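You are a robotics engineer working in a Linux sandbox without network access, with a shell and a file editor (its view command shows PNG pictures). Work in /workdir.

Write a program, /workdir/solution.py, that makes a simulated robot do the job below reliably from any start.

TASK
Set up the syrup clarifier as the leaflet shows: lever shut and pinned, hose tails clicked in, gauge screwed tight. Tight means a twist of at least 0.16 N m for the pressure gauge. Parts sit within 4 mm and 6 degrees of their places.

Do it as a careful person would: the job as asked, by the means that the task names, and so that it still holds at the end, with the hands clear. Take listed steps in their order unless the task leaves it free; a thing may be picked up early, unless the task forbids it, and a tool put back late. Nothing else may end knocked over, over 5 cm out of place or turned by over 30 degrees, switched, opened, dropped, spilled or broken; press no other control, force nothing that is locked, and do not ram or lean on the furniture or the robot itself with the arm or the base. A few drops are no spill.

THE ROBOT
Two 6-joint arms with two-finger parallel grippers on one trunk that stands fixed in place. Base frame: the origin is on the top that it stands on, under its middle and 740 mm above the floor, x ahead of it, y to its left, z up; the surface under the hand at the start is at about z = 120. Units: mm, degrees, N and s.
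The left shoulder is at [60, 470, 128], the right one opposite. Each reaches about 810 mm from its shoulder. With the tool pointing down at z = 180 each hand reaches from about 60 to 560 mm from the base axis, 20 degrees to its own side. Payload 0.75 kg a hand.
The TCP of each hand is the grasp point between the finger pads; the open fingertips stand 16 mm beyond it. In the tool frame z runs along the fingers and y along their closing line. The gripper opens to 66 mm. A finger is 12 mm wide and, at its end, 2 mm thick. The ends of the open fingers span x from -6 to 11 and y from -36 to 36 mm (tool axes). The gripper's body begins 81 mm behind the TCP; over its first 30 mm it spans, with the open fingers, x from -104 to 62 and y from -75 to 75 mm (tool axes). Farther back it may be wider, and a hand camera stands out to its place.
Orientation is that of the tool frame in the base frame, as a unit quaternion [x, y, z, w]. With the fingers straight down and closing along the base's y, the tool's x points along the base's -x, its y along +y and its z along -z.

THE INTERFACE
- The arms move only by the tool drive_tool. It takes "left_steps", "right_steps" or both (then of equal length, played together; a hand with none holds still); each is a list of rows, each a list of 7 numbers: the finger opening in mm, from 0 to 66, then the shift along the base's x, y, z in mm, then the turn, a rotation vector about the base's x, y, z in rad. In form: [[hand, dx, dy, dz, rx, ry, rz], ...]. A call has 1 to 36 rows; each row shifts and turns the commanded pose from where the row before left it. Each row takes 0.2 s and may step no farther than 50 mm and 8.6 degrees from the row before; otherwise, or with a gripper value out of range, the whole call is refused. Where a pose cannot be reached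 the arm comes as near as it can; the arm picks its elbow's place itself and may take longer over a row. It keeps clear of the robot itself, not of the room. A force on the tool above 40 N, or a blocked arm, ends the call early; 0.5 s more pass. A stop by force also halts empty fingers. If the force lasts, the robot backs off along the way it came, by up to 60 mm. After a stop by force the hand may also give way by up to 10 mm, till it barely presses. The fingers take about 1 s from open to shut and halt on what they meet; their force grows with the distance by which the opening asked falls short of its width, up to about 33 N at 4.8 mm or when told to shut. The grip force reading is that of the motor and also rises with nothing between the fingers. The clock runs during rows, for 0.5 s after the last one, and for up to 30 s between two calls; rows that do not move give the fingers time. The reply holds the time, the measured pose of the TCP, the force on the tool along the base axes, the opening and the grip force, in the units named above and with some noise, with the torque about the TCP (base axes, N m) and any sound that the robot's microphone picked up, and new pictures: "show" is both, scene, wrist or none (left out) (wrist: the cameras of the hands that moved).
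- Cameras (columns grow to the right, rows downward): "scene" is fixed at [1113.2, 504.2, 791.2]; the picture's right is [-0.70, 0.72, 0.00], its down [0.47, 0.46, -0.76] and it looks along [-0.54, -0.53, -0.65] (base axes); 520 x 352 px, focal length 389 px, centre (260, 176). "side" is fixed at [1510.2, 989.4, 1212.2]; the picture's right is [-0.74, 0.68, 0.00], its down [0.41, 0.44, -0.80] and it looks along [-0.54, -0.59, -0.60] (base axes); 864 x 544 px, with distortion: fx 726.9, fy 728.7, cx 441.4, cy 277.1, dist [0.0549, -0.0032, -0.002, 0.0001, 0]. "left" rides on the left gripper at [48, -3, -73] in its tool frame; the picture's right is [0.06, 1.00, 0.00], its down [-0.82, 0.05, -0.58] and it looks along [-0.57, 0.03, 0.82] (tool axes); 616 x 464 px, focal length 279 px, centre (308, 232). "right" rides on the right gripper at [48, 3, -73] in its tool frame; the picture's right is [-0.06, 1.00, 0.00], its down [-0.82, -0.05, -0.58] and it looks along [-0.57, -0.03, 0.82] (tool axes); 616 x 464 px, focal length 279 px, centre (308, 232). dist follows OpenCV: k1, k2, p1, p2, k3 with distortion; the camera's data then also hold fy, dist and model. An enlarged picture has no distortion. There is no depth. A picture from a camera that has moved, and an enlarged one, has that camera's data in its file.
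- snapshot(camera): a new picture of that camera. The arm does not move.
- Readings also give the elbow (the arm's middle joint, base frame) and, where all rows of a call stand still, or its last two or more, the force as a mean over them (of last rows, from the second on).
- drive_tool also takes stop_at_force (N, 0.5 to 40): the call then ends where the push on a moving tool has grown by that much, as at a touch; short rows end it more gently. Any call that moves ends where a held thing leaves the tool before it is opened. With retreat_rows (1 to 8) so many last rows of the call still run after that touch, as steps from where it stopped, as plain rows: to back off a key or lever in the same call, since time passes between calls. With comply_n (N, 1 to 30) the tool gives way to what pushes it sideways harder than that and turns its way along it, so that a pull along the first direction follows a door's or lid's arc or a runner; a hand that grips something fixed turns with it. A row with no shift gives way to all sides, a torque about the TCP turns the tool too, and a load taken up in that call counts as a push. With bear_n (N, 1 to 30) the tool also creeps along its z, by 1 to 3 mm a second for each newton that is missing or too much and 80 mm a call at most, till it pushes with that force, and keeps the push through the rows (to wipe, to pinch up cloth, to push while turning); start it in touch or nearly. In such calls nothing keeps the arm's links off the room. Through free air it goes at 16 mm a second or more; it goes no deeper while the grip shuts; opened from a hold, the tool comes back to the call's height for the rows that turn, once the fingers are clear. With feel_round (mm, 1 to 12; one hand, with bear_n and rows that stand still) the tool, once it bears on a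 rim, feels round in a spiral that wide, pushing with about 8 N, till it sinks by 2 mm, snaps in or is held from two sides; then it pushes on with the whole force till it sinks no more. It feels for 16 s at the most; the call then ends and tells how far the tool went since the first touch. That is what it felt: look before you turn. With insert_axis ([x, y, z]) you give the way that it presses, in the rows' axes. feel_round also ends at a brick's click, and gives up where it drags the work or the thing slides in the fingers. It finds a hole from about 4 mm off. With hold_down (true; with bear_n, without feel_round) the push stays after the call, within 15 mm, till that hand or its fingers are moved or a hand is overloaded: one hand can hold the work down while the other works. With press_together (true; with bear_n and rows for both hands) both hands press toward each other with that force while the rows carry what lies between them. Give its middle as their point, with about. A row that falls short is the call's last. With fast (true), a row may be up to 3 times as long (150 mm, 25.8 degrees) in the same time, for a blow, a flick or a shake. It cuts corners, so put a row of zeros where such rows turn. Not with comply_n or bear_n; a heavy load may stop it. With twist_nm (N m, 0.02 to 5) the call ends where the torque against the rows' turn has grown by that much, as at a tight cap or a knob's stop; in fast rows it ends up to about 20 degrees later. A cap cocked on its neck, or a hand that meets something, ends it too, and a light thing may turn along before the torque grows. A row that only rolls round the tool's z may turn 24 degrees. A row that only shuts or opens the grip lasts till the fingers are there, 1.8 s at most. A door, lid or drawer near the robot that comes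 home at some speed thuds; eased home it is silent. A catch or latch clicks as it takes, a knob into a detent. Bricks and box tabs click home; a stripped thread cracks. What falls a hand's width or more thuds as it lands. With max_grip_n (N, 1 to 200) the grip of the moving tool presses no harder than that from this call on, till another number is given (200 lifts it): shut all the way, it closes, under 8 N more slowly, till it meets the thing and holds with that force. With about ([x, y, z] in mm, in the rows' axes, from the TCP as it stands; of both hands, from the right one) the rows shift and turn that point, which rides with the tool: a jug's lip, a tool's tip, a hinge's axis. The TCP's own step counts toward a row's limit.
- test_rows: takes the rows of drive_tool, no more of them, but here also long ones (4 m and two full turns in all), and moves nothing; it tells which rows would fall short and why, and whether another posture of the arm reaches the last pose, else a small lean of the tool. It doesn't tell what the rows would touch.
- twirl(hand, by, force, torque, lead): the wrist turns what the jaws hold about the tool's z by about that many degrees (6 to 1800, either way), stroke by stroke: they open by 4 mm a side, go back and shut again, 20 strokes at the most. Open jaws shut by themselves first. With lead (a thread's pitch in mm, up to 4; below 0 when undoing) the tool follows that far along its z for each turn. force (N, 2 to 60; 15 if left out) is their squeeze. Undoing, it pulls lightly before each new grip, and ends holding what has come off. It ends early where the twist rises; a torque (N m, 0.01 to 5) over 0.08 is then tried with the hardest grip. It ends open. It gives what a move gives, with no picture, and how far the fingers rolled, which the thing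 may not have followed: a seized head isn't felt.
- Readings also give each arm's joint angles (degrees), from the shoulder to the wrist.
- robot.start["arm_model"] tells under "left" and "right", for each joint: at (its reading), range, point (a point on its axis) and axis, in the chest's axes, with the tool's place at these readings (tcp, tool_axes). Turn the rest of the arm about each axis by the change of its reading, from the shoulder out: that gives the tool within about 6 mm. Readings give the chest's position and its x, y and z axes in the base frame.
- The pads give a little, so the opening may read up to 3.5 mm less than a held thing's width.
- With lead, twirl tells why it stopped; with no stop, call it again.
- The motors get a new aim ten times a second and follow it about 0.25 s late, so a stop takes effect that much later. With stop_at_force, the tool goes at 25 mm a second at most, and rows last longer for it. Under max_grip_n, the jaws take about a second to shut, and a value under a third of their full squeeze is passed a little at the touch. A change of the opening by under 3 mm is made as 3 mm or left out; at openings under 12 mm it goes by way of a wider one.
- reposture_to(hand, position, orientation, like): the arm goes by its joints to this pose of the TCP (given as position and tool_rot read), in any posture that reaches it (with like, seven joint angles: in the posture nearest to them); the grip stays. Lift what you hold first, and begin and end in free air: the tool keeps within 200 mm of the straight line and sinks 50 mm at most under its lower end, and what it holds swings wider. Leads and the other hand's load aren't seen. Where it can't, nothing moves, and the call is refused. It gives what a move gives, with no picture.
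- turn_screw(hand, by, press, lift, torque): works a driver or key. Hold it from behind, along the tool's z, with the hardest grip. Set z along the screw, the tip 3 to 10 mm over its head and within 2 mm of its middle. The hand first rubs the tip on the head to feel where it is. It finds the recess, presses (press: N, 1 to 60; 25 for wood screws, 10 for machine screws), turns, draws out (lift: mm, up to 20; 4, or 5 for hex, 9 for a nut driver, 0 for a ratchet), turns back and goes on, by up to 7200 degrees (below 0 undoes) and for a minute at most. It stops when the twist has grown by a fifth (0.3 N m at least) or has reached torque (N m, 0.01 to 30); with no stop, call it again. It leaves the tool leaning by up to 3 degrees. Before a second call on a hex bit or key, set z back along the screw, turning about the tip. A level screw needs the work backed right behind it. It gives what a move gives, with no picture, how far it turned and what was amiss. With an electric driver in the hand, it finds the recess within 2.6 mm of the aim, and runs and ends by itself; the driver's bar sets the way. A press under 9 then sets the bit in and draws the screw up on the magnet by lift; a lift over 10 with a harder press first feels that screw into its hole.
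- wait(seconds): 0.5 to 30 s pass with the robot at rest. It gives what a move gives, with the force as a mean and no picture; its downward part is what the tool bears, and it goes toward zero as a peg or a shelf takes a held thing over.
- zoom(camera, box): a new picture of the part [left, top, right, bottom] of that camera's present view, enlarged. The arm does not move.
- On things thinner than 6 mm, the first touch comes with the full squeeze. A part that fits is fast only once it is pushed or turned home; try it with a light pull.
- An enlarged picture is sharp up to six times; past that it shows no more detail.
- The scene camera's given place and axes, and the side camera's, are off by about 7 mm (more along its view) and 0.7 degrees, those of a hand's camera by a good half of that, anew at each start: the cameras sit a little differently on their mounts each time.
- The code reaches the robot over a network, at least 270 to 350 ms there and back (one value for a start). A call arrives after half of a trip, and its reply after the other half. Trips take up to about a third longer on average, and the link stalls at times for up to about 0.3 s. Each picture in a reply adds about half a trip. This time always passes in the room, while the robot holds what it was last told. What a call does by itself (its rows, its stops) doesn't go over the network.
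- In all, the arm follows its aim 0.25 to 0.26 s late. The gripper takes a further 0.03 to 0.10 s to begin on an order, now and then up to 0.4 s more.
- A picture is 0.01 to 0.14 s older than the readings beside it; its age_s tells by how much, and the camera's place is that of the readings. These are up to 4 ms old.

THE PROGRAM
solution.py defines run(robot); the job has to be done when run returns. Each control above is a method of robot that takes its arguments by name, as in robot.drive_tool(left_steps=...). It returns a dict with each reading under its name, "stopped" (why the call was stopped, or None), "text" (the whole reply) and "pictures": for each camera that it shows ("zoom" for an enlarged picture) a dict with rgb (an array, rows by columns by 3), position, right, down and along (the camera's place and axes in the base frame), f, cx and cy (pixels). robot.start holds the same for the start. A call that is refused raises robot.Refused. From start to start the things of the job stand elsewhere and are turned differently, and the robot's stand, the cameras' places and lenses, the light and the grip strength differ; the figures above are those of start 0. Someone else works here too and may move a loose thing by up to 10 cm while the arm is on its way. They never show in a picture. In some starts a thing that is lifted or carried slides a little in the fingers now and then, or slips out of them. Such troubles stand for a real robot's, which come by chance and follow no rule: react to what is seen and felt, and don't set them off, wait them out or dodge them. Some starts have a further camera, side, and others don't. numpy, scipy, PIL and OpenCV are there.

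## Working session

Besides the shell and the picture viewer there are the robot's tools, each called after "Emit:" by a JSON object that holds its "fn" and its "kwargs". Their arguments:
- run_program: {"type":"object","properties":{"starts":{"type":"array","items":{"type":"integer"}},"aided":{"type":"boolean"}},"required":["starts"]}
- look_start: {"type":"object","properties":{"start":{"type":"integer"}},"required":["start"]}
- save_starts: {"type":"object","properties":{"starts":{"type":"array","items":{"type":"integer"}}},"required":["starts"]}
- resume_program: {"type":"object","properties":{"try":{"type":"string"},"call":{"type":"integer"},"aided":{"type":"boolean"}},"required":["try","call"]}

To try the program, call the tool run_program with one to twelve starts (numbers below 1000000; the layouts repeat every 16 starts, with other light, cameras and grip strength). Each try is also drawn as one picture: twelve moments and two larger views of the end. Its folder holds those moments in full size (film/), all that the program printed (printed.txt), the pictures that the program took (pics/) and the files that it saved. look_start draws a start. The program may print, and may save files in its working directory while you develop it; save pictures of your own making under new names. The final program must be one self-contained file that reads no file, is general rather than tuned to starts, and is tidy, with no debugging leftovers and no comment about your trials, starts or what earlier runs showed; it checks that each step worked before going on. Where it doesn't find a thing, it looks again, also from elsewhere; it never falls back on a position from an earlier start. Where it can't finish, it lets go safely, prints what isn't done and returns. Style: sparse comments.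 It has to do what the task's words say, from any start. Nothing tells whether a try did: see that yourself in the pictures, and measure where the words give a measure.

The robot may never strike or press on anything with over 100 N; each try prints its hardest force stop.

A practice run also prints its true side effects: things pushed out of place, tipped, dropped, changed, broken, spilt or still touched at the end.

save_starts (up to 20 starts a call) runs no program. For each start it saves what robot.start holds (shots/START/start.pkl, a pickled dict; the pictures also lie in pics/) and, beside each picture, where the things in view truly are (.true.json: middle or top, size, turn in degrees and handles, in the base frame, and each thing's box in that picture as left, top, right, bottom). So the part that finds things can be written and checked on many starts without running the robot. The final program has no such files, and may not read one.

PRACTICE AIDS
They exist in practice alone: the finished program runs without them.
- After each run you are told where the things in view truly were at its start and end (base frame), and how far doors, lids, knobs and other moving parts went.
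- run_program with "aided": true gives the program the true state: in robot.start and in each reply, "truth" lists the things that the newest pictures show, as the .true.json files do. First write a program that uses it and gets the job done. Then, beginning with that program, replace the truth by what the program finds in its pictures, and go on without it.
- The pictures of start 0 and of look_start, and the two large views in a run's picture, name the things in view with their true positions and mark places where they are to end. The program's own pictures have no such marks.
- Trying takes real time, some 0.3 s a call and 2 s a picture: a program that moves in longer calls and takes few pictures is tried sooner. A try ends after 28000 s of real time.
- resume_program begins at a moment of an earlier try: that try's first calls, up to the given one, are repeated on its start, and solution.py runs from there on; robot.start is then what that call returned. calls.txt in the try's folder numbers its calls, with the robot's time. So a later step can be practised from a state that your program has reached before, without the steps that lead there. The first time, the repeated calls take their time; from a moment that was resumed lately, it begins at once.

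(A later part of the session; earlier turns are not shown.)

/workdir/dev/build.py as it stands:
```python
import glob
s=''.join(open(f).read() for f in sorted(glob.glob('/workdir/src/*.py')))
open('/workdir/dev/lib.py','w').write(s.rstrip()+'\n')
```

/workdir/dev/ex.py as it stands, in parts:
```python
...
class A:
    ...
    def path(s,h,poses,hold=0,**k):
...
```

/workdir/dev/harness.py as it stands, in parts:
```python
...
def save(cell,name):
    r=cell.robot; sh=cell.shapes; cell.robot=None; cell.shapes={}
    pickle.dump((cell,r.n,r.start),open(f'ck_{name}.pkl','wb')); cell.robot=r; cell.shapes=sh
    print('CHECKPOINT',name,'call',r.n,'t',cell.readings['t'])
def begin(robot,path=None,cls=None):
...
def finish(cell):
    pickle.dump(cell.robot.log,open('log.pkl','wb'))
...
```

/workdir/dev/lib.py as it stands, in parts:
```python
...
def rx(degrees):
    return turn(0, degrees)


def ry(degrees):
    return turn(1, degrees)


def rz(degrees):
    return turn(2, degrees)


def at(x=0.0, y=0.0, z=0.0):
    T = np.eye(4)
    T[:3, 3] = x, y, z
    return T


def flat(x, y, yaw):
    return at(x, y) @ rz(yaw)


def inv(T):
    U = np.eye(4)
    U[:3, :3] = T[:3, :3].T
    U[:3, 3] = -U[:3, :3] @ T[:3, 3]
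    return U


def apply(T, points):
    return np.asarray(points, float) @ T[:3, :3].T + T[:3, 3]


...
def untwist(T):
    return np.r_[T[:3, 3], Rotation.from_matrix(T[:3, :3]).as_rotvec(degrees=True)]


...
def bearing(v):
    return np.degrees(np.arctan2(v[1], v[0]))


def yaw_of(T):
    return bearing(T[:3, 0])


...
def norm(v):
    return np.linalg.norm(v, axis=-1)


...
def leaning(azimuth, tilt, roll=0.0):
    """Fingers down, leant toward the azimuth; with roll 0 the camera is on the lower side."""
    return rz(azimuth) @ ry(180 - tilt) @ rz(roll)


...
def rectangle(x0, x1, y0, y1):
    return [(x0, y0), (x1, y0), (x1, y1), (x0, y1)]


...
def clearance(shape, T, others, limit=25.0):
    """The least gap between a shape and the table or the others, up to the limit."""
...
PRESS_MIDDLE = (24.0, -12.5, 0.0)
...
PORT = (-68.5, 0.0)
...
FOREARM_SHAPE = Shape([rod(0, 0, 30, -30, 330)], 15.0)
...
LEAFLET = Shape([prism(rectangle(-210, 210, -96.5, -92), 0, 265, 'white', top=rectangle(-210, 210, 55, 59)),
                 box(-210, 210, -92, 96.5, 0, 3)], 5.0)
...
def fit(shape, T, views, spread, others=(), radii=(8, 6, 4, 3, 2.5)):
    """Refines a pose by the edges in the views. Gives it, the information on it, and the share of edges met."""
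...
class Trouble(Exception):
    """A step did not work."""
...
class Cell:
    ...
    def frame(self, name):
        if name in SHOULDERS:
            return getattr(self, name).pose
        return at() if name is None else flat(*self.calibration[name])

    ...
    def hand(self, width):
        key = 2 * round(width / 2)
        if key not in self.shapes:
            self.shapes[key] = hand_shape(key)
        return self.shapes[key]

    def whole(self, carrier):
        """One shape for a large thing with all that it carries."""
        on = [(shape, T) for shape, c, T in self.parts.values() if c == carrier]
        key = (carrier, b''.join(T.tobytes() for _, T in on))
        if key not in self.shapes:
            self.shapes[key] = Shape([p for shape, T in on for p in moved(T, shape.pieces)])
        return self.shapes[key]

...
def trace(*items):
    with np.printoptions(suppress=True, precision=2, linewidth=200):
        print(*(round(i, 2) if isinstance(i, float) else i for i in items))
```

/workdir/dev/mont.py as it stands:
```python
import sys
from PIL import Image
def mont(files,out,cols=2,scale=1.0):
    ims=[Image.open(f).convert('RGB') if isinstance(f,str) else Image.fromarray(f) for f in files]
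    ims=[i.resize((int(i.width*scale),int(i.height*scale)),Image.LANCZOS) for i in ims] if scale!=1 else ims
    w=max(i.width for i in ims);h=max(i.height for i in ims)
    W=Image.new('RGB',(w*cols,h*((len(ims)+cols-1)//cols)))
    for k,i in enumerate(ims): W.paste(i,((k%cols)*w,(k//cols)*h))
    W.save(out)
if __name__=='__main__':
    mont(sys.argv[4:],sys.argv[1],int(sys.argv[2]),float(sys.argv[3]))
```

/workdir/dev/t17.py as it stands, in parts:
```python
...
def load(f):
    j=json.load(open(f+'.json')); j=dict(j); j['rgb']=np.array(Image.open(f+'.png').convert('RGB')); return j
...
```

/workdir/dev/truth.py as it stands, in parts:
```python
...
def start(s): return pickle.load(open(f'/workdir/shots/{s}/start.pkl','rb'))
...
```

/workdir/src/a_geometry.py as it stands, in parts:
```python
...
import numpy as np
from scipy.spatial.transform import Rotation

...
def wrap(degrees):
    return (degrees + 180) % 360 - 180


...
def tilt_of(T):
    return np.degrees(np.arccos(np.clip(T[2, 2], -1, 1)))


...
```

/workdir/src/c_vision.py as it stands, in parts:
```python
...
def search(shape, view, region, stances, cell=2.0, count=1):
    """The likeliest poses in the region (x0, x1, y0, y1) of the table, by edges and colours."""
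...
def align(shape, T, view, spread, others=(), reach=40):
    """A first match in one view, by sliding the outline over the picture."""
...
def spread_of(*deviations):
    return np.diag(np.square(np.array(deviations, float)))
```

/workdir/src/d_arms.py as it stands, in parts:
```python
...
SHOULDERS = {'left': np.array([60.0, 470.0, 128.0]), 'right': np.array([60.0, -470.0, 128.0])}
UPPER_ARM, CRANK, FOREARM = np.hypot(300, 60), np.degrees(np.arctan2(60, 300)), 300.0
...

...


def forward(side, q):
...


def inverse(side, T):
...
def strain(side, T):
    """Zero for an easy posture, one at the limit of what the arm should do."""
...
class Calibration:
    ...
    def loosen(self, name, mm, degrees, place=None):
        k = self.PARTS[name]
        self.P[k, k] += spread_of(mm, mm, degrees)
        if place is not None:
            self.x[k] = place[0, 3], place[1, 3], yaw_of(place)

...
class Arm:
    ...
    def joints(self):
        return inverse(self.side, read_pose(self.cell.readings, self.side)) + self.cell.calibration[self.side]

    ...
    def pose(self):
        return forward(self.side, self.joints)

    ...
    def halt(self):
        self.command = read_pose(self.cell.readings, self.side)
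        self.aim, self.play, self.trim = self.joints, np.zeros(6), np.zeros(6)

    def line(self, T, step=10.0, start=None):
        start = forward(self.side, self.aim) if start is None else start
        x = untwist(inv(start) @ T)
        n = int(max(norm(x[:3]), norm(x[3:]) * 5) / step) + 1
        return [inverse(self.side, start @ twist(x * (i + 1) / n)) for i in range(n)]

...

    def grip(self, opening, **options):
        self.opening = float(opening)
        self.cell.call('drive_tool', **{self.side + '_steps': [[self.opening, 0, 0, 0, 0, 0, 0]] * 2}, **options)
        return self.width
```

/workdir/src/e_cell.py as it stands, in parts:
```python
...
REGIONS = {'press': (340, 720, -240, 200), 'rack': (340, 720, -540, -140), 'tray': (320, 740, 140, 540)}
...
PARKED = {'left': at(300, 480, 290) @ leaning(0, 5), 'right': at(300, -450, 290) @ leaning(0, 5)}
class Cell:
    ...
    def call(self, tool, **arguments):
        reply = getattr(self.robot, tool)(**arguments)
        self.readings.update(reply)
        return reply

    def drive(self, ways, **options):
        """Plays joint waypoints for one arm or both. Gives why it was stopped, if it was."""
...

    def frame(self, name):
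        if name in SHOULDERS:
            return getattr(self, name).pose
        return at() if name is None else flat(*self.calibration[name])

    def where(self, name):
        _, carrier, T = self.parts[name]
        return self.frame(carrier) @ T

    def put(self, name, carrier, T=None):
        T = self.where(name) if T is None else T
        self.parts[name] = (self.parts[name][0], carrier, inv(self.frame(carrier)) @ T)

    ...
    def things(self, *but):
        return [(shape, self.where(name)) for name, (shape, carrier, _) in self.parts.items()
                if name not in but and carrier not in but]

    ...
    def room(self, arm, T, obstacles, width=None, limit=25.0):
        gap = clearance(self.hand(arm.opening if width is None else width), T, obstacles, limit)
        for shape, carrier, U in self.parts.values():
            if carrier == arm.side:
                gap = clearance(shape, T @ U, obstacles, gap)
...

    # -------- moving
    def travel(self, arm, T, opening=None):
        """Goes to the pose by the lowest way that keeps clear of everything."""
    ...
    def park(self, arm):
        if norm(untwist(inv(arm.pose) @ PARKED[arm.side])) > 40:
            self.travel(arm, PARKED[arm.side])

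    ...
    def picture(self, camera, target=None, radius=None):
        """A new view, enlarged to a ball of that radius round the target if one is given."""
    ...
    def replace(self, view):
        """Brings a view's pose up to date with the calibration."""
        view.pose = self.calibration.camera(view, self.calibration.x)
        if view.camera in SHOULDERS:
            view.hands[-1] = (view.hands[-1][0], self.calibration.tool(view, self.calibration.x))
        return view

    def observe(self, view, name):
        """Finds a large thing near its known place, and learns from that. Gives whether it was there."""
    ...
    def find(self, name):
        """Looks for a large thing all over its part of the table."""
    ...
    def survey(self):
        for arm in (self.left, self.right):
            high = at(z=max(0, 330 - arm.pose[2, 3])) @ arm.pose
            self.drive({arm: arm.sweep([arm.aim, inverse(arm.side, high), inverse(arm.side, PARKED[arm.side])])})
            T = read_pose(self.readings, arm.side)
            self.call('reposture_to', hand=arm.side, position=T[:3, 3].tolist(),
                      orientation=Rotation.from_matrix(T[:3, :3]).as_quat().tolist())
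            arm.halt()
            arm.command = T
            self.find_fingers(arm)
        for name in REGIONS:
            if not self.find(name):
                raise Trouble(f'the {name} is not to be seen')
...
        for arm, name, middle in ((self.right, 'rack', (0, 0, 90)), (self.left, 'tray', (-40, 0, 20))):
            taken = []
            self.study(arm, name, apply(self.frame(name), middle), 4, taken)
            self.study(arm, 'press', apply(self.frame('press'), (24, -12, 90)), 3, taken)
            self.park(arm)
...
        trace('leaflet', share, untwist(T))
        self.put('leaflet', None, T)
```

```bash
cd /workdir; python3 - <<'E'
s=open('src/e_cell.py').read()
old=s[s.index("        view = self.picture('scene', np.array([260, 50, 110.0]), 330)"):s.index("        for arm, name, middle in")]
s=s.replace(old,'''        view = self.picture('scene', np.array([260, 20, 110.0]), 360)
        stances = [rz(yaw) for yaw in range(50, 132, 2)]
        self.parts['leaflet'] = (LEAFLET, None, search(LEAFLET, view, (120, 360, -220, 240), stances, cell=3)[0][1])
''')
s=s.replace('''            self.park(arm)

''','''            self.park(arm)
        spread, others = spread_of(15, 15, 1, 0.3, 0.3, 2), self.things('leaflet')
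        T = align(LEAFLET, self.where('leaflet'), self.replace(view), spread, others)
        T, _, share = fit(LEAFLET, T, [view], spread, others)
        trace('leaflet', share, untwist(T))
        self.put('leaflet', None, T)

''') if s.endswith("self.park(arm)\n\n\n") or s.endswith("self.park(arm)\n\n") else s
s=s.replace('''        for shape, carrier, U in self.parts.values():
            if carrier == arm.side:
                gap = clearance(shape, T @ U, obstacles, gap)
        return gap
''','''        for shape, carrier, U in self.parts.values():
            if carrier == arm.side:
                gap = clearance(shape, T @ U, obstacles, gap)
        return clearance(FOREARM_SHAPE, forearm(arm.side, inverse(arm.side, T)), obstacles, gap)
''')
open('src/e_cell.py','w').write(s)
s=open('src/d_arms.py').read()
s=s.replace('''def forward(side, q):
    elbow = at(*SHOULDERS[side]) @ rz(q[0]) @ ry(q[1]) @ at(60, 0, 300)
    return elbow @ ry(q[2]) @ at(z=FOREARM) @ rz(q[3]) @ ry(q[4]) @ rz(q[5]) @ at(z=200)
''','''def forearm(side, q):
    return at(*SHOULDERS[side]) @ rz(q[0]) @ ry(q[1]) @ at(60, 0, 300) @ ry(q[2])


def forward(side, q):
    return forearm(side, q) @ at(z=FOREARM) @ rz(q[3]) @ ry(q[4]) @ rz(q[5]) @ at(z=200)
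''')
open('src/d_arms.py','w').write(s)
E
tail -22 src/e_cell.py; python3 dev/build.py
cat >> dev/truth.py <<'E'
def offline(s,cls=Cell):
    L=pickle.load(open('/workdir/dev/layouts.pkl','rb'))[s]
    class R: pass
    R.start=start(s); c=cls(R)
    for k in REGIONS: c.calibration.loosen(k,0,0,L[k])
    c.parts['leaflet']=(LEAFLET,None,L['leaflet'])
    for a in (c.left,c.right):
        T=PARKED[a.side]; c.readings[a.side+'_position']=T[:3,3]; c.readings[a.side+'_tool_rot']=Rotation.from_matrix(T[:3,:3]).as_quat(); a.halt()
    return c
E
cat > dev/t18.py <<'E'
from truth import *
# least strain per step for press poses, reach only
def pinch(point,closing,lean,flip): return at(*point)@leaning(closing+90,lean,180*flip)
def best(side,poses): return min(max(strain(side,T) for T in Ts) for Ts in poses)
for cx,cy in ((400,0),(430,0),(450,0),(450,-60),(450,50),(470,0)):
  for yaw in (90,100,110,120,130):
    P=flat(cx,cy,yaw)@at(*(-np.array(PRESS_MIDDLE))); r={}
    r['pan']=best('left',[[P@at(36.8,y,38)@leaning(180+a,t,f) for y in(-175,)] for t in range(20,66,5) for f in(0,180) for a in (0,)])
    r['push']=best('left',[[P@at(36.8,y,30)@leaning(a,t,f) for y in(-175,-100)] for t in range(20,66,5) for f in(0,90,180,270) for a in (180,165)])
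    r['plate']=best('right',[[P@at(x,0,z)@leaning(-90,t,f) for x,z in((2,145),(70,145),(70,255),(30,262))] for t in range(20,66,5) for f in(0,180)])
    for n,p in (('pin',(104.7,-36.2,175)),('red',(-16,-50,175)),('gauge',(-68,0,200)),('knob',(104.7,-80,160))):
        X=apply(P,p); r[n]=next((t for t in range(0,90,2) if strain('left',at(*X)@leaning(bearing(X[:2]-(60,470)),t))<.8),99)
    X=apply(P,(-68,0,176)); r['twirl']=next((t for t in range(0,90,2) if strain('right',at(*X)@leaning(bearing(X[:2]-(60,-470)),t))<.8),99)
    print(cx,cy,yaw,{k:round(float(v),2) for k,v in r.items()})
E
python3 dev/t18.py
```

```text
                      orientation=Rotation.from_matrix(T[:3, :3]).as_quat().tolist())
            arm.halt()
            arm.command = T
            self.find_fingers(arm)
        for name in REGIONS:
            if not self.find(name):
                raise Trouble(f'the {name} is not to be seen')
        view = self.picture('scene', np.array([260, 20, 110.0]), 360)
        stances = [rz(yaw) for yaw in range(50, 132, 2)]
        self.parts['leaflet'] = (LEAFLET, None, search(LEAFLET, view, (120, 360, -220, 240), stances, cell=3)[0][1])
        for arm, name, middle in ((self.right, 'rack', (0, 0, 90)), (self.left, 'tray', (-40, 0, 20))):
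            taken = []
            self.study(arm, name, apply(self.frame(name), middle), 4, taken)
            self.study(arm, 'press', apply(self.frame('press'), (24, -12, 90)), 3, taken)
            self.park(arm)
        spread, others = spread_of(15, 15, 1, 0.3, 0.3, 2), self.things('leaflet')
        T = align(LEAFLET, self.where('leaflet'), self.replace(view), spread, others)
        T, _, share = fit(LEAFLET, T, [view], spread, others)
        trace('leaflet', share, untwist(T))
        self.put('leaflet', None, T)


400 0 90 {'pan': 0.69, 'push': 0.73, 'plate': 0.67, 'pin': 2.0, 'red': 30.0, 'gauge': 36.0, 'knob': 10.0, 'twirl': 0.0}
400 0 100 {'pan': 0.0, 'push': 0.02, 'plate': 0.0, 'pin': 0.0, 'red': 30.0, 'gauge': 40.0, 'knob': 4.0, 'twirl': 0.0}
400 0 110 {'pan': 0.0, 'push': 0.0, 'plate': 0.0, 'pin': 0.0, 'red': 28.0, 'gauge': 42.0, 'knob': 0.0, 'twirl': 0.0}
400 0 120 {'pan': 0.0, 'push': 0.0, 'plate': 0.0, 'pin': 0.0, 'red': 28.0, 'gauge': 42.0, 'knob': 0.0, 'twirl': 4.0}
400 0 130 {'pan': 0.0, 'push': 0.0, 'plate': 0.0, 'pin': 0.0, 'red': 26.0, 'gauge': 42.0, 'knob': 0.0, 'twirl': 8.0}
430 0 90 {'pan': 1.41, 'push': 1.46, 'plate': 0.85, 'pin': 8.0, 'red': 34.0, 'gauge': 42.0, 'knob': 16.0, 'twirl': 0.0}
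430 0 100 {'pan': 0.38, 'push': 0.43, 'plate': 0.17, 'pin': 4.0, 'red': 34.0, 'gauge': 44.0, 'knob': 10.0, 'twirl': 2.0}
430 0 110 {'pan': 0.0, 'push': 0.0, 'plate': 0.0, 'pin': 2.0, 'red': 34.0, 'gauge': 46.0, 'knob': 6.0, 'twirl': 6.0}
430 0 120 {'pan': 0.0, 'push': 0.0, 'plate': 0.07, 'pin': 0.0, 'red': 32.0, 'gauge': 48.0, 'knob': 0.0, 'twirl': 10.0}
430 0 130 {'pan': 0.0, 'push': 0.0, 'plate': 0.14, 'pin': 0.0, 'red': 30.0, 'gauge': 48.0, 'knob': 0.0, 'twirl': 14.0}
450 0 90 {'pan': 1.76, 'push': 1.81, 'plate': 0.98, 'pin': 12.0, 'red': 38.0, 'gauge': 44.0, 'knob': 20.0, 'twirl': 4.0}
450 0 100 {'pan': 0.72, 'push': 0.76, 'plate': 0.31, 'pin': 8.0, 'red': 38.0, 'gauge': 46.0, 'knob': 14.0, 'twirl': 6.0}
450 0 110 {'pan': 0.0, 'push': 0.05, 'plate': 0.0, 'pin': 6.0, 'red': 36.0, 'gauge': 50.0, 'knob': 10.0, 'twirl': 10.0}
450 0 120 {'pan': 0.0, 'push': 0.0, 'plate': 0.1, 'pin': 4.0, 'red': 36.0, 'gauge': 50.0, 'knob': 4.0, 'twirl': 14.0}
450 0 130 {'pan': 0.0, 'push': 0.0, 'plate': 0.12, 'pin': 2.0, 'red': 34.0, 'gauge': 52.0, 'knob': 0.0, 'twirl': 18.0}
450 -60 90 {'pan': 2.16, 'push': 2.17, 'plate': 0.0, 'pin': 24.0, 'red': 52.0, 'gauge': 60.0, 'knob': 30.0, 'twirl': 0.0}
450 -60 100 {'pan': 1.55, 'push': 1.61, 'plate': 0.0, 'pin': 20.0, 'red': 52.0, 'gauge': 64.0, 'knob': 26.0, 'twirl': 0.0}
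450 -60 110 {'pan': 0.45, 'push': 0.5, 'plate': 0.0, 'pin': 18.0, 'red': 50.0, 'gauge': 66.0, 'knob': 20.0, 'twirl': 0.0}
450 -60 120 {'pan': 0.13, 'push': 0.27, 'plate': 0.0, 'pin': 16.0, 'red': 50.0, 'gauge': 68.0, 'knob': 16.0, 'twirl': 4.0}
450 -60 130 {'pan': 0.0, 'push': 0.0, 'plate': 0.0, 'pin': 14.0, 'red': 48.0, 'gauge': 99.0, 'knob': 12.0, 'twirl': 8.0}
450 50 90 {'pan': 1.29, 'push': 1.35, 'plate': 1.92, 'pin': 4.0, 'red': 28.0, 'gauge': 32.0, 'knob': 10.0, 'twirl': 12.0}
450 50 100 {'pan': 0.33, 'push': 0.39, 'plate': 1.24, 'pin': 0.0, 'red': 28.0, 'gauge': 36.0, 'knob': 6.0, 'twirl': 16.0}
450 50 110 {'pan': 0.0, 'push': 0.0, 'plate': 0.6, 'pin': 0.0, 'red': 28.0, 'gauge': 38.0, 'knob': 0.0, 'twirl': 18.0}
450 50 120 {'pan': 0.0, 'push': 0.0, 'plate': 0.19, 'pin': 0.0, 'red': 26.0, 'gauge': 40.0, 'knob': 0.0, 'twirl': 22.0}
450 50 130 {'pan': 0.0, 'push': 0.0, 'plate': 0.46, 'pin': 0.0, 'red': 24.0, 'gauge': 40.0, 'knob': 0.0, 'twirl': 26.0}
470 0 90 {'pan': 1.95, 'push': 1.99, 'plate': 1.13, 'pin': 16.0, 'red': 42.0, 'gauge': 48.0, 'knob': 24.0, 'twirl': 6.0}
470 0 100 {'pan': 1.14, 'push': 1.19, 'plate': 0.47, 'pin': 12.0, 'red': 42.0, 'gauge': 50.0, 'knob': 18.0, 'twirl': 10.0}
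470 0 110 {'pan': 0.26, 'push': 0.32, 'plate': 0.09, 'pin': 10.0, 'red': 40.0, 'gauge': 52.0, 'knob': 14.0, 'twirl': 14.0}
470 0 120 {'pan': 0.0, 'push': 0.13, 'plate': 0.19, 'pin': 8.0, 'red': 40.0, 'gauge': 54.0, 'knob': 10.0, 'twirl': 18.0}
470 0 130 {'pan': 0.0, 'push': 0.0, 'plate': 0.17, 'pin': 6.0, 'red': 38.0, 'gauge': 56.0, 'knob': 6.0, 'twirl': 22.0}
```

```bash
cd /workdir; cat > src/f_press.py <<'E'
# ---------------------------------------------------------------- bringing the press within reach

OUTLINES = {'press': [(-95, -100), (143, -100), (165, 40), (143, 75), (-95, 75)], 'rack': rectangle(-150, 150, -78.5, 78.5),
            'tray': rectangle(-146, 38.6, -111, 111), 'leaflet': rectangle(-210, 210, -96.5, 96.5)}


def outline_of(name, T):
    return np.array(OUTLINES[name]) @ T[:2, :2].T + T[:2, 3]


def gaps(outline, others, places):
    """The least gap, seen from above, between the other convex outlines and this one at each place."""
    least = np.inf
    for other in others:
        sides = np.r_[np.roll(outline, 1, 0) - outline, other - np.roll(other, 1, 0)]
        axes = sides[:, ::-1] * (-1, 1) / norm(sides)[:, None]
        least = np.minimum(least, ((other @ axes.T).min(0) - (outline @ axes.T).max(0) - places @ axes.T).max(-1))
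    return least


def press_at(x, y, yaw):
    return flat(x, y, yaw) @ inv(at(*PRESS_MIDDLE))
E
python3 dev/build.py; cat > dev/t18.py <<'E'
from truth import *
import functools
def best(side,poses): return min(max(strain(side,T) for T in Ts) for Ts in poses)
def rate(P):
    r={}
    r['pan']=best('left',[[P@at(36.8,y,38)@leaning(180,t,f) for y in(-175,-100)] for t in range(35,66,10) for f in(0,180)])
    r['plate']=best('right',[[P@at(x,0,z)@leaning(-90,t,f) for x,z in((70,145),(70,255))] for t in range(35,66,10) for f in(0,180)])
    for n,p in (('pin',(104.7,-36.2,175)),('red',(-16,-50,175)),('gauge',(-68,0,200))):
        X=apply(P,p); r[n]=next((t for t in range(0,90,4) if strain('left',at(*X)@leaning(bearing(X[:2]-(60,470)),t))<.8),99)
    X=apply(P,(-68,0,176)); r['twirl']=next((t for t in range(0,90,2) if strain('right',at(*X)@leaning(bearing(X[:2]-(60,-470)),t))<.8),99)
    return {k:round(float(v),2) for k,v in r.items()}
L=pickle.load(open('dev/layouts.pkl','rb'))
G=np.stack(np.meshgrid(np.arange(360,600,4),np.arange(-130,80,5),indexing='ij'),-1).reshape(-1,2)
for s in range(16):
    O=[outline_of(k,L[s][k]) for k in('rack','tray','leaflet')]; print('start',s,'leaflet yaw',round(yaw_of(L[s]['leaflet'])))
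    for yaw in (100,110,120):
        ok=G[gaps(outline_of('press',press_at(0,0,yaw)),O,G)>8]
        if not len(ok): print('   ',yaw,'none'); continue
        p=ok[norm((ok-(330,25))*(1,1.0)).argmin()]
        print('   ',yaw,p,rate(press_at(*p,yaw)))
E
python3 dev/t18.py
```

```text
start 0 leaflet yaw 86
    100 [464  25] {'pan': 0.76, 'plate': 0.88, 'pin': 8.0, 'red': 36.0, 'gauge': 44.0, 'twirl': 14.0}
    110 [480  25] {'pan': 0.27, 'plate': 0.38, 'pin': 8.0, 'red': 40.0, 'gauge': 48.0, 'twirl': 20.0}
    120 [492  25] {'pan': 0.09, 'plate': 0.08, 'pin': 8.0, 'red': 40.0, 'gauge': 56.0, 'twirl': 26.0}
start 1 leaflet yaw 101
    100 [400  40] {'pan': 0.0, 'plate': 0.75, 'pin': 0.0, 'red': 20.0, 'gauge': 32.0, 'twirl': 4.0}
    110 [416  35] {'pan': 0.0, 'plate': 0.1, 'pin': 0.0, 'red': 24.0, 'gauge': 36.0, 'twirl': 10.0}
    120 [432  40] {'pan': 0.0, 'plate': 0.0, 'pin': 0.0, 'red': 24.0, 'gauge': 40.0, 'twirl': 18.0}
start 2 leaflet yaw 94
    100 [424  25] {'pan': 0.12, 'plate': 0.6, 'pin': 0.0, 'red': 28.0, 'gauge': 40.0, 'twirl': 6.0}
    110 [444  25] {'pan': 0.0, 'plate': 0.1, 'pin': 0.0, 'red': 32.0, 'gauge': 44.0, 'twirl': 14.0}
    120 [456  25] {'pan': 0.0, 'plate': 0.01, 'pin': 0.0, 'red': 32.0, 'gauge': 48.0, 'twirl': 20.0}
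start 3 leaflet yaw 71
    100 [492 -40] {'pan': 1.95, 'plate': 0.0, 'pin': 24.0, 'red': 56.0, 'gauge': 68.0, 'twirl': 8.0}
    110 [500 -45] {'pan': 1.22, 'plate': 0.0, 'pin': 24.0, 'red': 60.0, 'gauge': 99.0, 'twirl': 12.0}
    120 [500 -55] {'pan': 0.54, 'plate': 0.0, 'pin': 24.0, 'red': 60.0, 'gauge': 99.0, 'twirl': 14.0}
start 4 leaflet yaw 80
    100 [448  -5] {'pan': 0.72, 'plate': 0.21, 'pin': 12.0, 'red': 40.0, 'gauge': 48.0, 'twirl': 4.0}
    110 [460  -5] {'pan': 0.2, 'plate': 0.0, 'pin': 8.0, 'red': 40.0, 'gauge': 52.0, 'twirl': 10.0}
    120 [468 -10] {'pan': 0.27, 'plate': 0.0, 'pin': 8.0, 'red': 44.0, 'gauge': 60.0, 'twirl': 16.0}
start 5 leaflet yaw 88
    100 [412  15] {'pan': 0.02, 'plate': 0.34, 'pin': 0.0, 'red': 28.0, 'gauge': 40.0, 'twirl': 2.0}
    110 [428  25] {'pan': 0.0, 'plate': 0.0, 'pin': 0.0, 'red': 28.0, 'gauge': 40.0, 'twirl': 10.0}
    120 [440  25] {'pan': 0.0, 'plate': 0.02, 'pin': 0.0, 'red': 32.0, 'gauge': 44.0, 'twirl': 16.0}
start 6 leaflet yaw 84
    100 [416  20] {'pan': 0.04, 'plate': 0.46, 'pin': 0.0, 'red': 28.0, 'gauge': 36.0, 'twirl': 4.0}
    110 [428   0] {'pan': 0.0, 'plate': 0.0, 'pin': 4.0, 'red': 36.0, 'gauge': 48.0, 'twirl': 6.0}
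    120 [440  20] {'pan': 0.0, 'plate': 0.0, 'pin': 0.0, 'red': 32.0, 'gauge': 44.0, 'twirl': 16.0}
start 7 leaflet yaw 74
    100 [476  20] {'pan': 1.06, 'plate': 0.88, 'pin': 12.0, 'red': 40.0, 'gauge': 48.0, 'twirl': 14.0}
    110 [492  15] {'pan': 0.5, 'plate': 0.31, 'pin': 12.0, 'red': 44.0, 'gauge': 56.0, 'twirl': 20.0}
    120 [504 -15] {'pan': 0.36, 'plate': 0.09, 'pin': 16.0, 'red': 52.0, 'gauge': 68.0, 'twirl': 22.0}
start 8 leaflet yaw 86
    100 [432  10] {'pan': 0.37, 'plate': 0.37, 'pin': 4.0, 'red': 32.0, 'gauge': 44.0, 'twirl': 4.0}
    110 [448   0] {'pan': 0.0, 'plate': 0.0, 'pin': 8.0, 'red': 36.0, 'gauge': 48.0, 'twirl': 10.0}
    120 [456  -5] {'pan': 0.24, 'plate': 0.0, 'pin': 8.0, 'red': 40.0, 'gauge': 56.0, 'twirl': 14.0}
start 9 leaflet yaw 86
    100 [468  25] {'pan': 0.84, 'plate': 0.91, 'pin': 8.0, 'red': 36.0, 'gauge': 44.0, 'twirl': 14.0}
    110 [484  25] {'pan': 0.33, 'plate': 0.41, 'pin': 8.0, 'red': 40.0, 'gauge': 52.0, 'twirl': 20.0}
    120 [496  25] {'pan': 0.16, 'plate': 0.1, 'pin': 8.0, 'red': 40.0, 'gauge': 56.0, 'twirl': 28.0}
start 10 leaflet yaw 95
    100 [440  25] {'pan': 0.38, 'plate': 0.71, 'pin': 4.0, 'red': 32.0, 'gauge': 40.0, 'twirl': 8.0}
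    110 [456  15] {'pan': 0.0, 'plate': 0.01, 'pin': 4.0, 'red': 36.0, 'gauge': 48.0, 'twirl': 14.0}
    120 [472  15] {'pan': 0.26, 'plate': 0.02, 'pin': 4.0, 'red': 36.0, 'gauge': 52.0, 'twirl': 20.0}
start 11 leaflet yaw 80
    100 [456  45] {'pan': 0.49, 'plate': 1.19, 'pin': 4.0, 'red': 32.0, 'gauge': 40.0, 'twirl': 16.0}
    110 [468  35] {'pan': 0.02, 'plate': 0.46, 'pin': 4.0, 'red': 36.0, 'gauge': 44.0, 'twirl': 20.0}
    120 [484  35] {'pan': 0.16, 'plate': 0.05, 'pin': 4.0, 'red': 36.0, 'gauge': 52.0, 'twirl': 26.0}
start 12 leaflet yaw 79
    100 [484  45] {'pan': 1.01, 'plate': 1.4, 'pin': 8.0, 'red': 36.0, 'gauge': 44.0, 'twirl': 20.0}
    110 [492  70] {'pan': 0.2, 'plate': 1.29, 'pin': 4.0, 'red': 32.0, 'gauge': 44.0, 'twirl': 30.0}
    120 [512  15] {'pan': 0.3, 'plate': 0.22, 'pin': 12.0, 'red': 48.0, 'gauge': 60.0, 'twirl': 28.0}
start 13 leaflet yaw 85
    100 [476  45] {'pan': 0.84, 'plate': 1.33, 'pin': 8.0, 'red': 36.0, 'gauge': 44.0, 'twirl': 20.0}
    110 [492  65] {'pan': 0.23, 'plate': 1.2, 'pin': 4.0, 'red': 32.0, 'gauge': 44.0, 'twirl': 30.0}
    120 [500  65] {'pan': 0.0, 'plate': 0.72, 'pin': 4.0, 'red': 36.0, 'gauge': 48.0, 'twirl': 36.0}
start 14 leaflet yaw 95
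    100 [380  30] {'pan': 0.0, 'plate': 0.46, 'pin': 0.0, 'red': 20.0, 'gauge': 32.0, 'twirl': 0.0}
    110 [400  25] {'pan': 0.0, 'plate': 0.0, 'pin': 0.0, 'red': 24.0, 'gauge': 36.0, 'twirl': 4.0}
    120 [412  30] {'pan': 0.07, 'plate': 0.0, 'pin': 0.0, 'red': 24.0, 'gauge': 40.0, 'twirl': 12.0}
start 15 leaflet yaw 100
    100 [436  -5] {'pan': 0.53, 'plate': 0.12, 'pin': 8.0, 'red': 36.0, 'gauge': 48.0, 'twirl': 2.0}
    110 [456 -10] {'pan': 0.17, 'plate': 0.0, 'pin': 8.0, 'red': 40.0, 'gauge': 52.0, 'twirl': 10.0}
    120 [472 -15] {'pan': 0.23, 'plate': 0.02, 'pin': 12.0, 'red': 44.0, 'gauge': 60.0, 'twirl': 16.0}
```

```bash
cd /workdir; sed -i 's/^from scipy.spatial.transform import Rotation/from scipy.optimize import least_squares\nfrom scipy.spatial.transform import Rotation/' src/a_geometry.py; cat >> src/f_press.py <<'E'


def place_of(T):
    return np.r_[apply(T, PRESS_MIDDLE)[:2], yaw_of(T)]


# Points of the press with the distance from a shoulder up to which the work there is easy, and a weight.
REACH_FOR_STACK = [('left', (200, -175), 545, 1), ('right', (70, 164), 490, 1.2), ('left', PORT, 660, 0.5), ('right', PORT, 540, 0.3)]
REACH_FOR_GAUGE = [('left', PORT, 640, 1), ('right', PORT, 525, 1)]

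# Where the press can be pinched: the point, the direction of the closing line and the thickness.
HANDLES = [*(((x, y, 103), 90, 7.4) for x in (24, 52, 80, 116) for y in (-58, 58)),
           *(((x, 0, 120), 90, 33) for x in (-74, -54)), *(((-16, y, 125), 0, 32) for y in (-56, -34, 34, 56)),
           ((138.5, 42, 110), 0, 7.5), ((118.3, -36, 126), 0, 48)]


def neighbours(cell):
    return [outline_of(name, cell.where(name)) for name in ('rack', 'tray', 'leaflet')]


def awkwardness(needs, places, yaw):
    return sum(weight * np.maximum(0, norm(places + apply(press_at(0, 0, yaw), (*point, 0))[:2] - SHOULDERS[side][:2]) - easy) ** 2
               for side, point, easy, weight in needs)


def best_place(cell, needs, yaws):
    now, others = place_of(cell.frame('press')), neighbours(cell)
    places = np.mgrid[370:600:3, -130:100:3].reshape(2, -1).T
    options = []
    for yaw in yaws:
        tight = np.maximum(0, 10 - gaps(outline_of('press', press_at(0, 0, yaw)), others, places))
        cost = awkwardness(needs, places, yaw) + 30 * tight ** 2 + 1.5 * norm(places - now[:2]) + 2 * abs(wrap(yaw - now[2]))
        options.append((cost.min(), *places[cost.argmin()], yaw))
    return np.array(min(options)[1:], float)


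def press_way(cell, goal):
    """Places (x, y, yaw) some 8 mm apart that lead the press to the goal, clear of its neighbours."""
    start, others, scale = place_of(cell.frame('press')), neighbours(cell), np.array([1, 1, 2.1])
    goal = np.r_[goal[:2], start[2] + wrap(goal[2] - start[2])]
    count = int(norm((goal - start) * scale) / 16) + 3

    def faults(x):
        way = np.vstack([start, x.reshape(-1, 3), goal])
        room = np.array([[gaps(outline_of('press', press_at(0, 0, p[2])), [o], p[:2]) for o in others] for p in way[1:-1]])
        return np.r_[(np.diff(way, axis=0) * scale).ravel(), 2 * np.maximum(0, 10 - room).ravel(), 0.5 * np.maximum(0, way[:, 0] - 550)]

    way = np.vstack([start, least_squares(faults, np.linspace(start, goal, count)[1:-1].ravel(), diff_step=1e-3, max_nfev=25).x.reshape(-1, 3), goal])
    length = np.r_[0, np.cumsum(norm(np.diff(way, axis=0) * scale))]
    marks = np.linspace(0, length[-1], int(length[-1] / 8) + 2)
    return np.stack([np.interp(marks, length, way[:, j]) for j in range(3)], 1)


def choose_handles(cell, way):
    """A hold for each hand, far apart, that lasts as far along the way as can be. Gives them and that length."""
    poses, press = [press_at(*p) for p in way[::2]], [(cell.whole('press'), at(z=0))]
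    around, options = cell.things('press'), {}
    for arm in (cell.left, cell.right):
        options[arm] = []
        for (point, closing, thick), tilt, roll in itertools.product(HANDLES, range(-60, 61, 15), (0, 180)):
            G = at(*point) @ leaning(closing + 90, tilt, roll)
            strains = list(itertools.takewhile(lambda s: s < 0.9, (strain(arm.side, P @ G) for P in poses)))
            if strains and strain(arm.side, poses[0] @ G @ at(z=-40)) < 1 and min(
                    clearance(cell.hand(thick + 16), G @ at(z=z), press) for z in (0, -20)) > 2:
                clear = lambda k: cell.room(arm, poses[k] @ G, around, thick + 16) > 10
                last = len(list(itertools.takewhile(clear, range(len(strains)))))
                if last > 1 or last == len(poses):
                    options[arm].append((G, thick, last, np.mean(strains[:last])))

    def merit(pair):
        (A, _, last_a, strain_a), (B, _, last_b, strain_b) = pair
        return min(last_a, last_b, 10) + min(norm(A[:2, 3] - B[:2, 3]), 200) / 15 - 1.5 * (strain_a + strain_b)

    for a, b in sorted(itertools.product(*options.values()), key=merit, reverse=True):
        if min(clearance(cell.hand(a[1] + 16), a[0] @ at(z=z), [(cell.hand(b[1] + 16), b[0] @ at(z=z))]) for z in (0, -40)) > 15:
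            return {cell.left: a[:2], cell.right: b[:2]}, min(len(way), 2 * min(a[2], b[2]))
    raise Trouble('the hands find no hold on the press')
E
python3 dev/build.py; cat > dev/t19.py <<'E'
from truth import *
import sys
for s in map(int,sys.argv[1:]):
    c=offline(s); t0=time.time()
    goal=best_place(c,REACH_FOR_STACK,range(100,131,3)); print('start',s,place_of(c.frame('press')),'->',goal,awkwardness(REACH_FOR_STACK,goal[:2],goal[2]).round())
    for k in range(8):
        way=press_way(c,goal); g=[gaps(outline_of('press',press_at(0,0,p[2])),neighbours(c),p[:2]) for p in way]
        try: H,n=choose_handles(c,way)
        except Trouble as e: print('   ',e); break
        print('   n',n,'of',len(way),'min gap',round(min(g),1),'to',way[n-1],[(G[:2,3].tolist(),round(180-tilt_of(G))) for G,_ in H.values()],round(time.time()-t0,1))
        c.calibration.loosen('press',0,0,press_at(*way[n-1]))
        if n==len(way): break
E
(python3 dev/t19.py 0 1 2 3 4 5 6 7 > /tmp/a.txt 2>&1 &  python3 dev/t19.py 8 9 10 11 12 13 14 15 > /tmp/b.txt 2>&1; wait); cat /tmp/a.txt /tmp/b.txt
```

```text
start 0 [540.     5.    88.34] -> [478.   2. 112.] 2444.0
   n 11 of 11 min gap 6.8 to [478.   2. 112.] [([118.3, -36.0], 30), ([-16.0, 56.0], 45)] 0.7
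start 1 [536.   46.  167.5] -> [427.  14. 112.] 179.0
   n 8 of 22 min gap 5.7 to [497.12  43.48 148.58] [([118.3, -36.0], 15), ([-16.0, 34.0], 60)] 1.3
   n 15 of 15 min gap 5.8 to [427.  14. 112.] [([118.3, -36.0], 0), ([-16.0, 56.0], 45)] 2.2
start 2 [497.   32.  -18.7] -> [442.   2. 109.] 553.0
   n 14 of 36 min gap 8.9 to [478.88  25.12  29.22] [([52.0, 58.0], 30), ([-16.0, -56.0], 60)] 4.8
   n 23 of 23 min gap 8.9 to [442.   2. 109.] [([116.0, 58.0], 15), ([-74.0, 0.0], 15)] 6.1
start 3 [ 540.   -102.     85.31] -> [502. -46. 124.] 6938.0
    the hands find no hold on the press
start 4 [513.   -52.    93.76] -> [463.  -4. 112.] 1389.0
   n 11 of 11 min gap 9.0 to [463.  -4. 112.] [([52.0, 58.0], 30), ([-74.0, 0.0], 15)] 0.8
start 5 [468.     3.    88.77] -> [427.   5. 109.] 202.0
   n 9 of 9 min gap 9.2 to [427.   5. 109.] [([118.3, -36.0], 30), ([-74.0, 0.0], 15)] 1.3
start 6 [455.    23.    68.17] -> [430.   5. 109.] 259.0
   n 13 of 13 min gap 11.0 to [430.   5. 109.] [([116.0, 58.0], 15), ([-74.0, 0.0], 15)] 1.3
start 7 [517.  -41.   86.9] -> [493.  14. 112.] 4478.0
   n 10 of 11 min gap 7.1 to [495.4    8.5  109.49] [([52.0, 58.0], 30), ([-74.0, 0.0], 30)] 0.8
   n 3 of 3 min gap 7.1 to [493.  14. 112.] [([118.3, -36.0], 30), ([-74.0, 0.0], 60)] 1.6
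start 8 [491.   -41.   -92.27] -> [445.  -1. 109.] 646.0
   n 22 of 44 min gap 9.4 to [ 475.56  -21.95 -170.68] [([-16.0, -56.0], 45), ([118.3, -36.0], 0)] 2.6
   n 20 of 23 min gap 9.4 to [ 455.78   -4.31 -241.04] [([118.3, -36.0], 30), ([-16.0, 56.0], 45)] 4.1
   n 4 of 4 min gap 9.4 to [445.  -1. 109.] [([118.3, -36.0], 30), ([-74.0, 0.0], 60)] 4.9
start 9 [534.   -22.    -3.58] -> [484.  11. 112.] 3216.0
   n 24 of 33 min gap 8.7 to [498.08  15.35  78.55] [([-16.0, 56.0], 45), ([-74.0, 0.0], 45)] 3.3
   n 10 of 10 min gap 8.7 to [484.  11. 112.] [([118.3, -36.0], 30), ([-54.0, 0.0], 30)] 4.0
start 10 [528.     4.   167.28] -> [457.  -1. 109.] 1195.0
   n 19 of 19 min gap 9.7 to [457.  -1. 109.] [([52.0, -58.0], 30), ([-16.0, 56.0], 45)] 1.3
start 11 [ 518.    -18.   -172.23] -> [478.  14. 112.] 2691.0
   n 12 of 23 min gap 7.4 to [ 508.03   -2.79 -212.47] [([118.3, -36.0], 60), ([24.0, 58.0], 30)] 1.3
   n 12 of 12 min gap 7.7 to [478.  14. 112.] [([52.0, -58.0], 30), ([-16.0, 56.0], 45)] 1.9
start 12 [527.    21.    74.71] -> [508.   5. 118.] 5108.0
   n 8 of 13 min gap 7.8 to [515.92  11.67  99.96] [([118.3, -36.0], 30), ([-54.0, 0.0], 30)] 0.7
   n 6 of 6 min gap 7.8 to [508.   5. 118.] [([118.3, -36.0], 30), ([-16.0, 56.0], 45)] 1.3
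start 13 [541.    54.    92.13] -> [505.  59. 130.] 7646.0
   n 13 of 13 min gap 6.1 to [505.  59. 130.] [([118.3, -36.0], 30), ([-16.0, 56.0], 45)] 1.1
start 14 [461.   -36.   103.64] -> [397.  -1. 106.] 6.0
   n 11 of 11 min gap 11.6 to [397.  -1. 106.] [([118.3, -36.0], 30), ([-74.0, 0.0], 15)] 1.0
start 15 [557.   -43.    23.81] -> [451.  -7. 109.] 944.0
   n 20 of 28 min gap 8.7 to [482.41 -17.67  83.76] [([-16.0, 56.0], 45), ([-74.0, 0.0], 45)] 0.4
   n 9 of 9 min gap 8.7 to [451.  -7. 109.] [([118.3, -36.0], 30), ([-74.0, 0.0], 45)] 0.9
```

```bash
cd /workdir; python3 - <<'E'
s=open('src/f_press.py').read()
s=s.replace('''        return min(last_a, last_b, 10) + min(norm(A[:2, 3] - B[:2, 3]), 200) / 15 - 1.5 * (strain_a + strain_b)
''','''        apart = norm(A[:2, 3] - B[:2, 3])
        return min(last_a, last_b, 9) + min(apart, 200) / 12 + min(0, apart - 135) / 5 - 1.5 * (strain_a + strain_b)
''')
s=s.replace('''        for (point, closing, thick), tilt, roll in itertools.product(HANDLES, range(-60, 61, 15), (0, 180)):
            G = at(*point) @ leaning(closing + 90, tilt, roll)
''','''        for (point, closing, thick), tilt, cant, roll in itertools.product(HANDLES, range(-60, 61, 15), (0, -18, 18), (0, 180)):
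            G = at(*point) @ leaning(closing + 90, tilt) @ rx(cant) @ rz(roll)
''')
s=s.replace("options[arm].append((G, thick, last, np.mean(strains[:last])))","options[arm].append((G, thick, last, np.mean(strains[:last]) + abs(cant) / 12))")
s+='''

def drag(cell, holds, way):
    """Both hands take some of the press's weight and slide it along the way."""
    for arm, (G, thick) in holds.items():
        cell.travel(arm, cell.frame('press') @ G @ at(z=-40), thick + 16)
    cell.drive({arm: arm.line(cell.frame('press') @ G) for arm, (G, _) in holds.items()})
    cell.grip({arm: 0 for arm in holds})
    trace('held', [(arm.width, thick) for arm, (_, thick) in holds.items()])
    held = {arm: inv(cell.frame('press')) @ arm.pose for arm in holds}

    def felt():
        (a, b), (c, d) = [G[:3, 3] for G in held.values()], [arm.pose[:3, 3] for arm in held]
        return flat(*(c + d)[:2] / 2, bearing(d - c) - bearing(b - a)) @ at(*-(a + b)[:2] / 2)

    if all(arm.width > thick - 4.5 for arm, (_, thick) in holds.items()):
        for places in [way[:1], *np.array_split(way[1:], len(way) // 3 + 1), way[-1:], way[-1:]]:
            ways = {arm: [inverse(arm.side, at(z=9) @ press_at(*p) @ G) for p in places for _ in range(2)] for arm, G in held.items()}
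            stopped = cell.drive(ways) if len(places) else None
            trace('drag', places[-1:], place_of(felt()), *[np.r_[arm.force, arm.aim[0] - arm.joints[0], arm.trim[0], arm.width] for arm in held])
            if stopped:
                break
            for arm in held:
                lag = arm.aim[0] - arm.joints[0]
                arm.trim[0] = np.clip(arm.trim[0] + 0.7 * lag, -4.5 - lag, 4.5 - lag)
    cell.relax(*holds)
    cell.calibration.loosen('press', 3, 2, felt())
    cell.grip({arm: thick + 16 for arm, (_, thick) in holds.items()})
    cell.drive({arm: arm.line(arm.pose @ at(z=-45)) for arm in holds})


def bring_press(cell, needs, yaws):
    goal = best_place(cell, needs, yaws)
    for _ in range(8):
        off = place_of(cell.frame('press')) - goal
        trace('press off', goal, off)
        if norm(off[:2]) < 9 and abs(wrap(off[2])) < 3.5:
            return
        way = press_way(cell, goal)
        holds, length = choose_handles(cell, way)
        drag(cell, holds, way[:length])
        for arm in holds:
            cell.park(arm)
        if not (cell.observe(cell.picture('scene', apply(cell.frame('press'), (24, -12, 70)), 170), 'press') or cell.find('press')):
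            raise Trouble('the press is not to be seen')
'''
open('src/f_press.py','w').write(s)
s=open('src/e_cell.py').read()
s=s.replace('''    def frame(self, name):''','''    def grip(self, openings, **options):
        for arm, opening in openings.items():
            arm.opening = float(opening)
        self.call('drive_tool', **{arm.side + '_steps': [[arm.opening, 0, 0, 0, 0, 0, 0]] * 2 for arm in openings}, **options)

    def relax(self, *arms):
        """Takes the command back to where the arms are, so that they press on nothing."""
        ways = {arm: np.linspace(arm.aim + arm.trim, arm.joints, 4)[1:] for arm in arms}
        for arm in arms:
            arm.trim = np.zeros(6)
        self.drive(ways)

    def frame(self, name):''')
open('src/e_cell.py','w').write(s)
s=open('src/d_arms.py').read()
s=s[:s.index("    def grip(self")]+'''    def grip(self, opening, **options):
        self.cell.grip({self: opening}, **options)
        return self.width


'''
open('src/d_arms.py','w').write(s)
E
python3 dev/build.py; python3 dev/t19.py 3 9 11 15
cat > solution.py <<'E'
import sys; sys.path.insert(0,'/workdir/dev')
from harness import *
def run(robot):
    c=begin(robot)
    try:
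        c.survey(); save(c,'survey')
        bring_press(c,REACH_FOR_STACK,range(100,131,3)); save(c,'press')
    finally: finish(c)
E
```

```text
start 3 [ 540.   -102.     85.31] -> [502. -46. 124.] 6938.0
   n 10 of 15 min gap 6.4 to [515.57 -66.   110.18] [([80.0, 58.0], 35), ([-74.0, 0.0], 15)] 1.3
   n 6 of 6 min gap 6.4 to [502. -46. 124.] [([118.3, -36.0], 23), ([-74.0, 0.0], 23)] 2.2
start 9 [534.   -22.    -3.58] -> [484.  11. 112.] 3216.0
   n 26 of 33 min gap 8.7 to [494.95  14.38  85.99] [([116.0, 58.0], 48), ([-74.0, 0.0], 30)] 1.7
   n 6 of 8 min gap 8.7 to [487.13  11.97 104.57] [([118.3, -36.0], 30), ([-74.0, 0.0], 15)] 2.9
   n 3 of 3 min gap 8.7 to [484.  11. 112.] [([118.3, -36.0], 30), ([-74.0, 0.0], 23)] 3.9
start 11 [ 518.    -18.   -172.23] -> [478.  14. 112.] 2691.0
   n 18 of 23 min gap 7.4 to [ 501.84    5.64 -234.34] [([24.0, -58.0], 35), ([116.0, 58.0], 18)] 1.5
   n 6 of 6 min gap 7.7 to [478.  14. 112.] [([118.3, -36.0], 30), ([-16.0, 56.0], 45)] 2.4
start 15 [557.   -43.    23.81] -> [451.  -7. 109.] 944.0
   n 16 of 28 min gap 8.7 to [498.11 -23.    71.14] [([116.0, 58.0], 48), ([-74.0, 0.0], 30)] 0.8
   n 13 of 13 min gap 8.7 to [451.  -7. 109.] [([118.3, -36.0], 30), ([-74.0, 0.0], 45)] 2.0
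```

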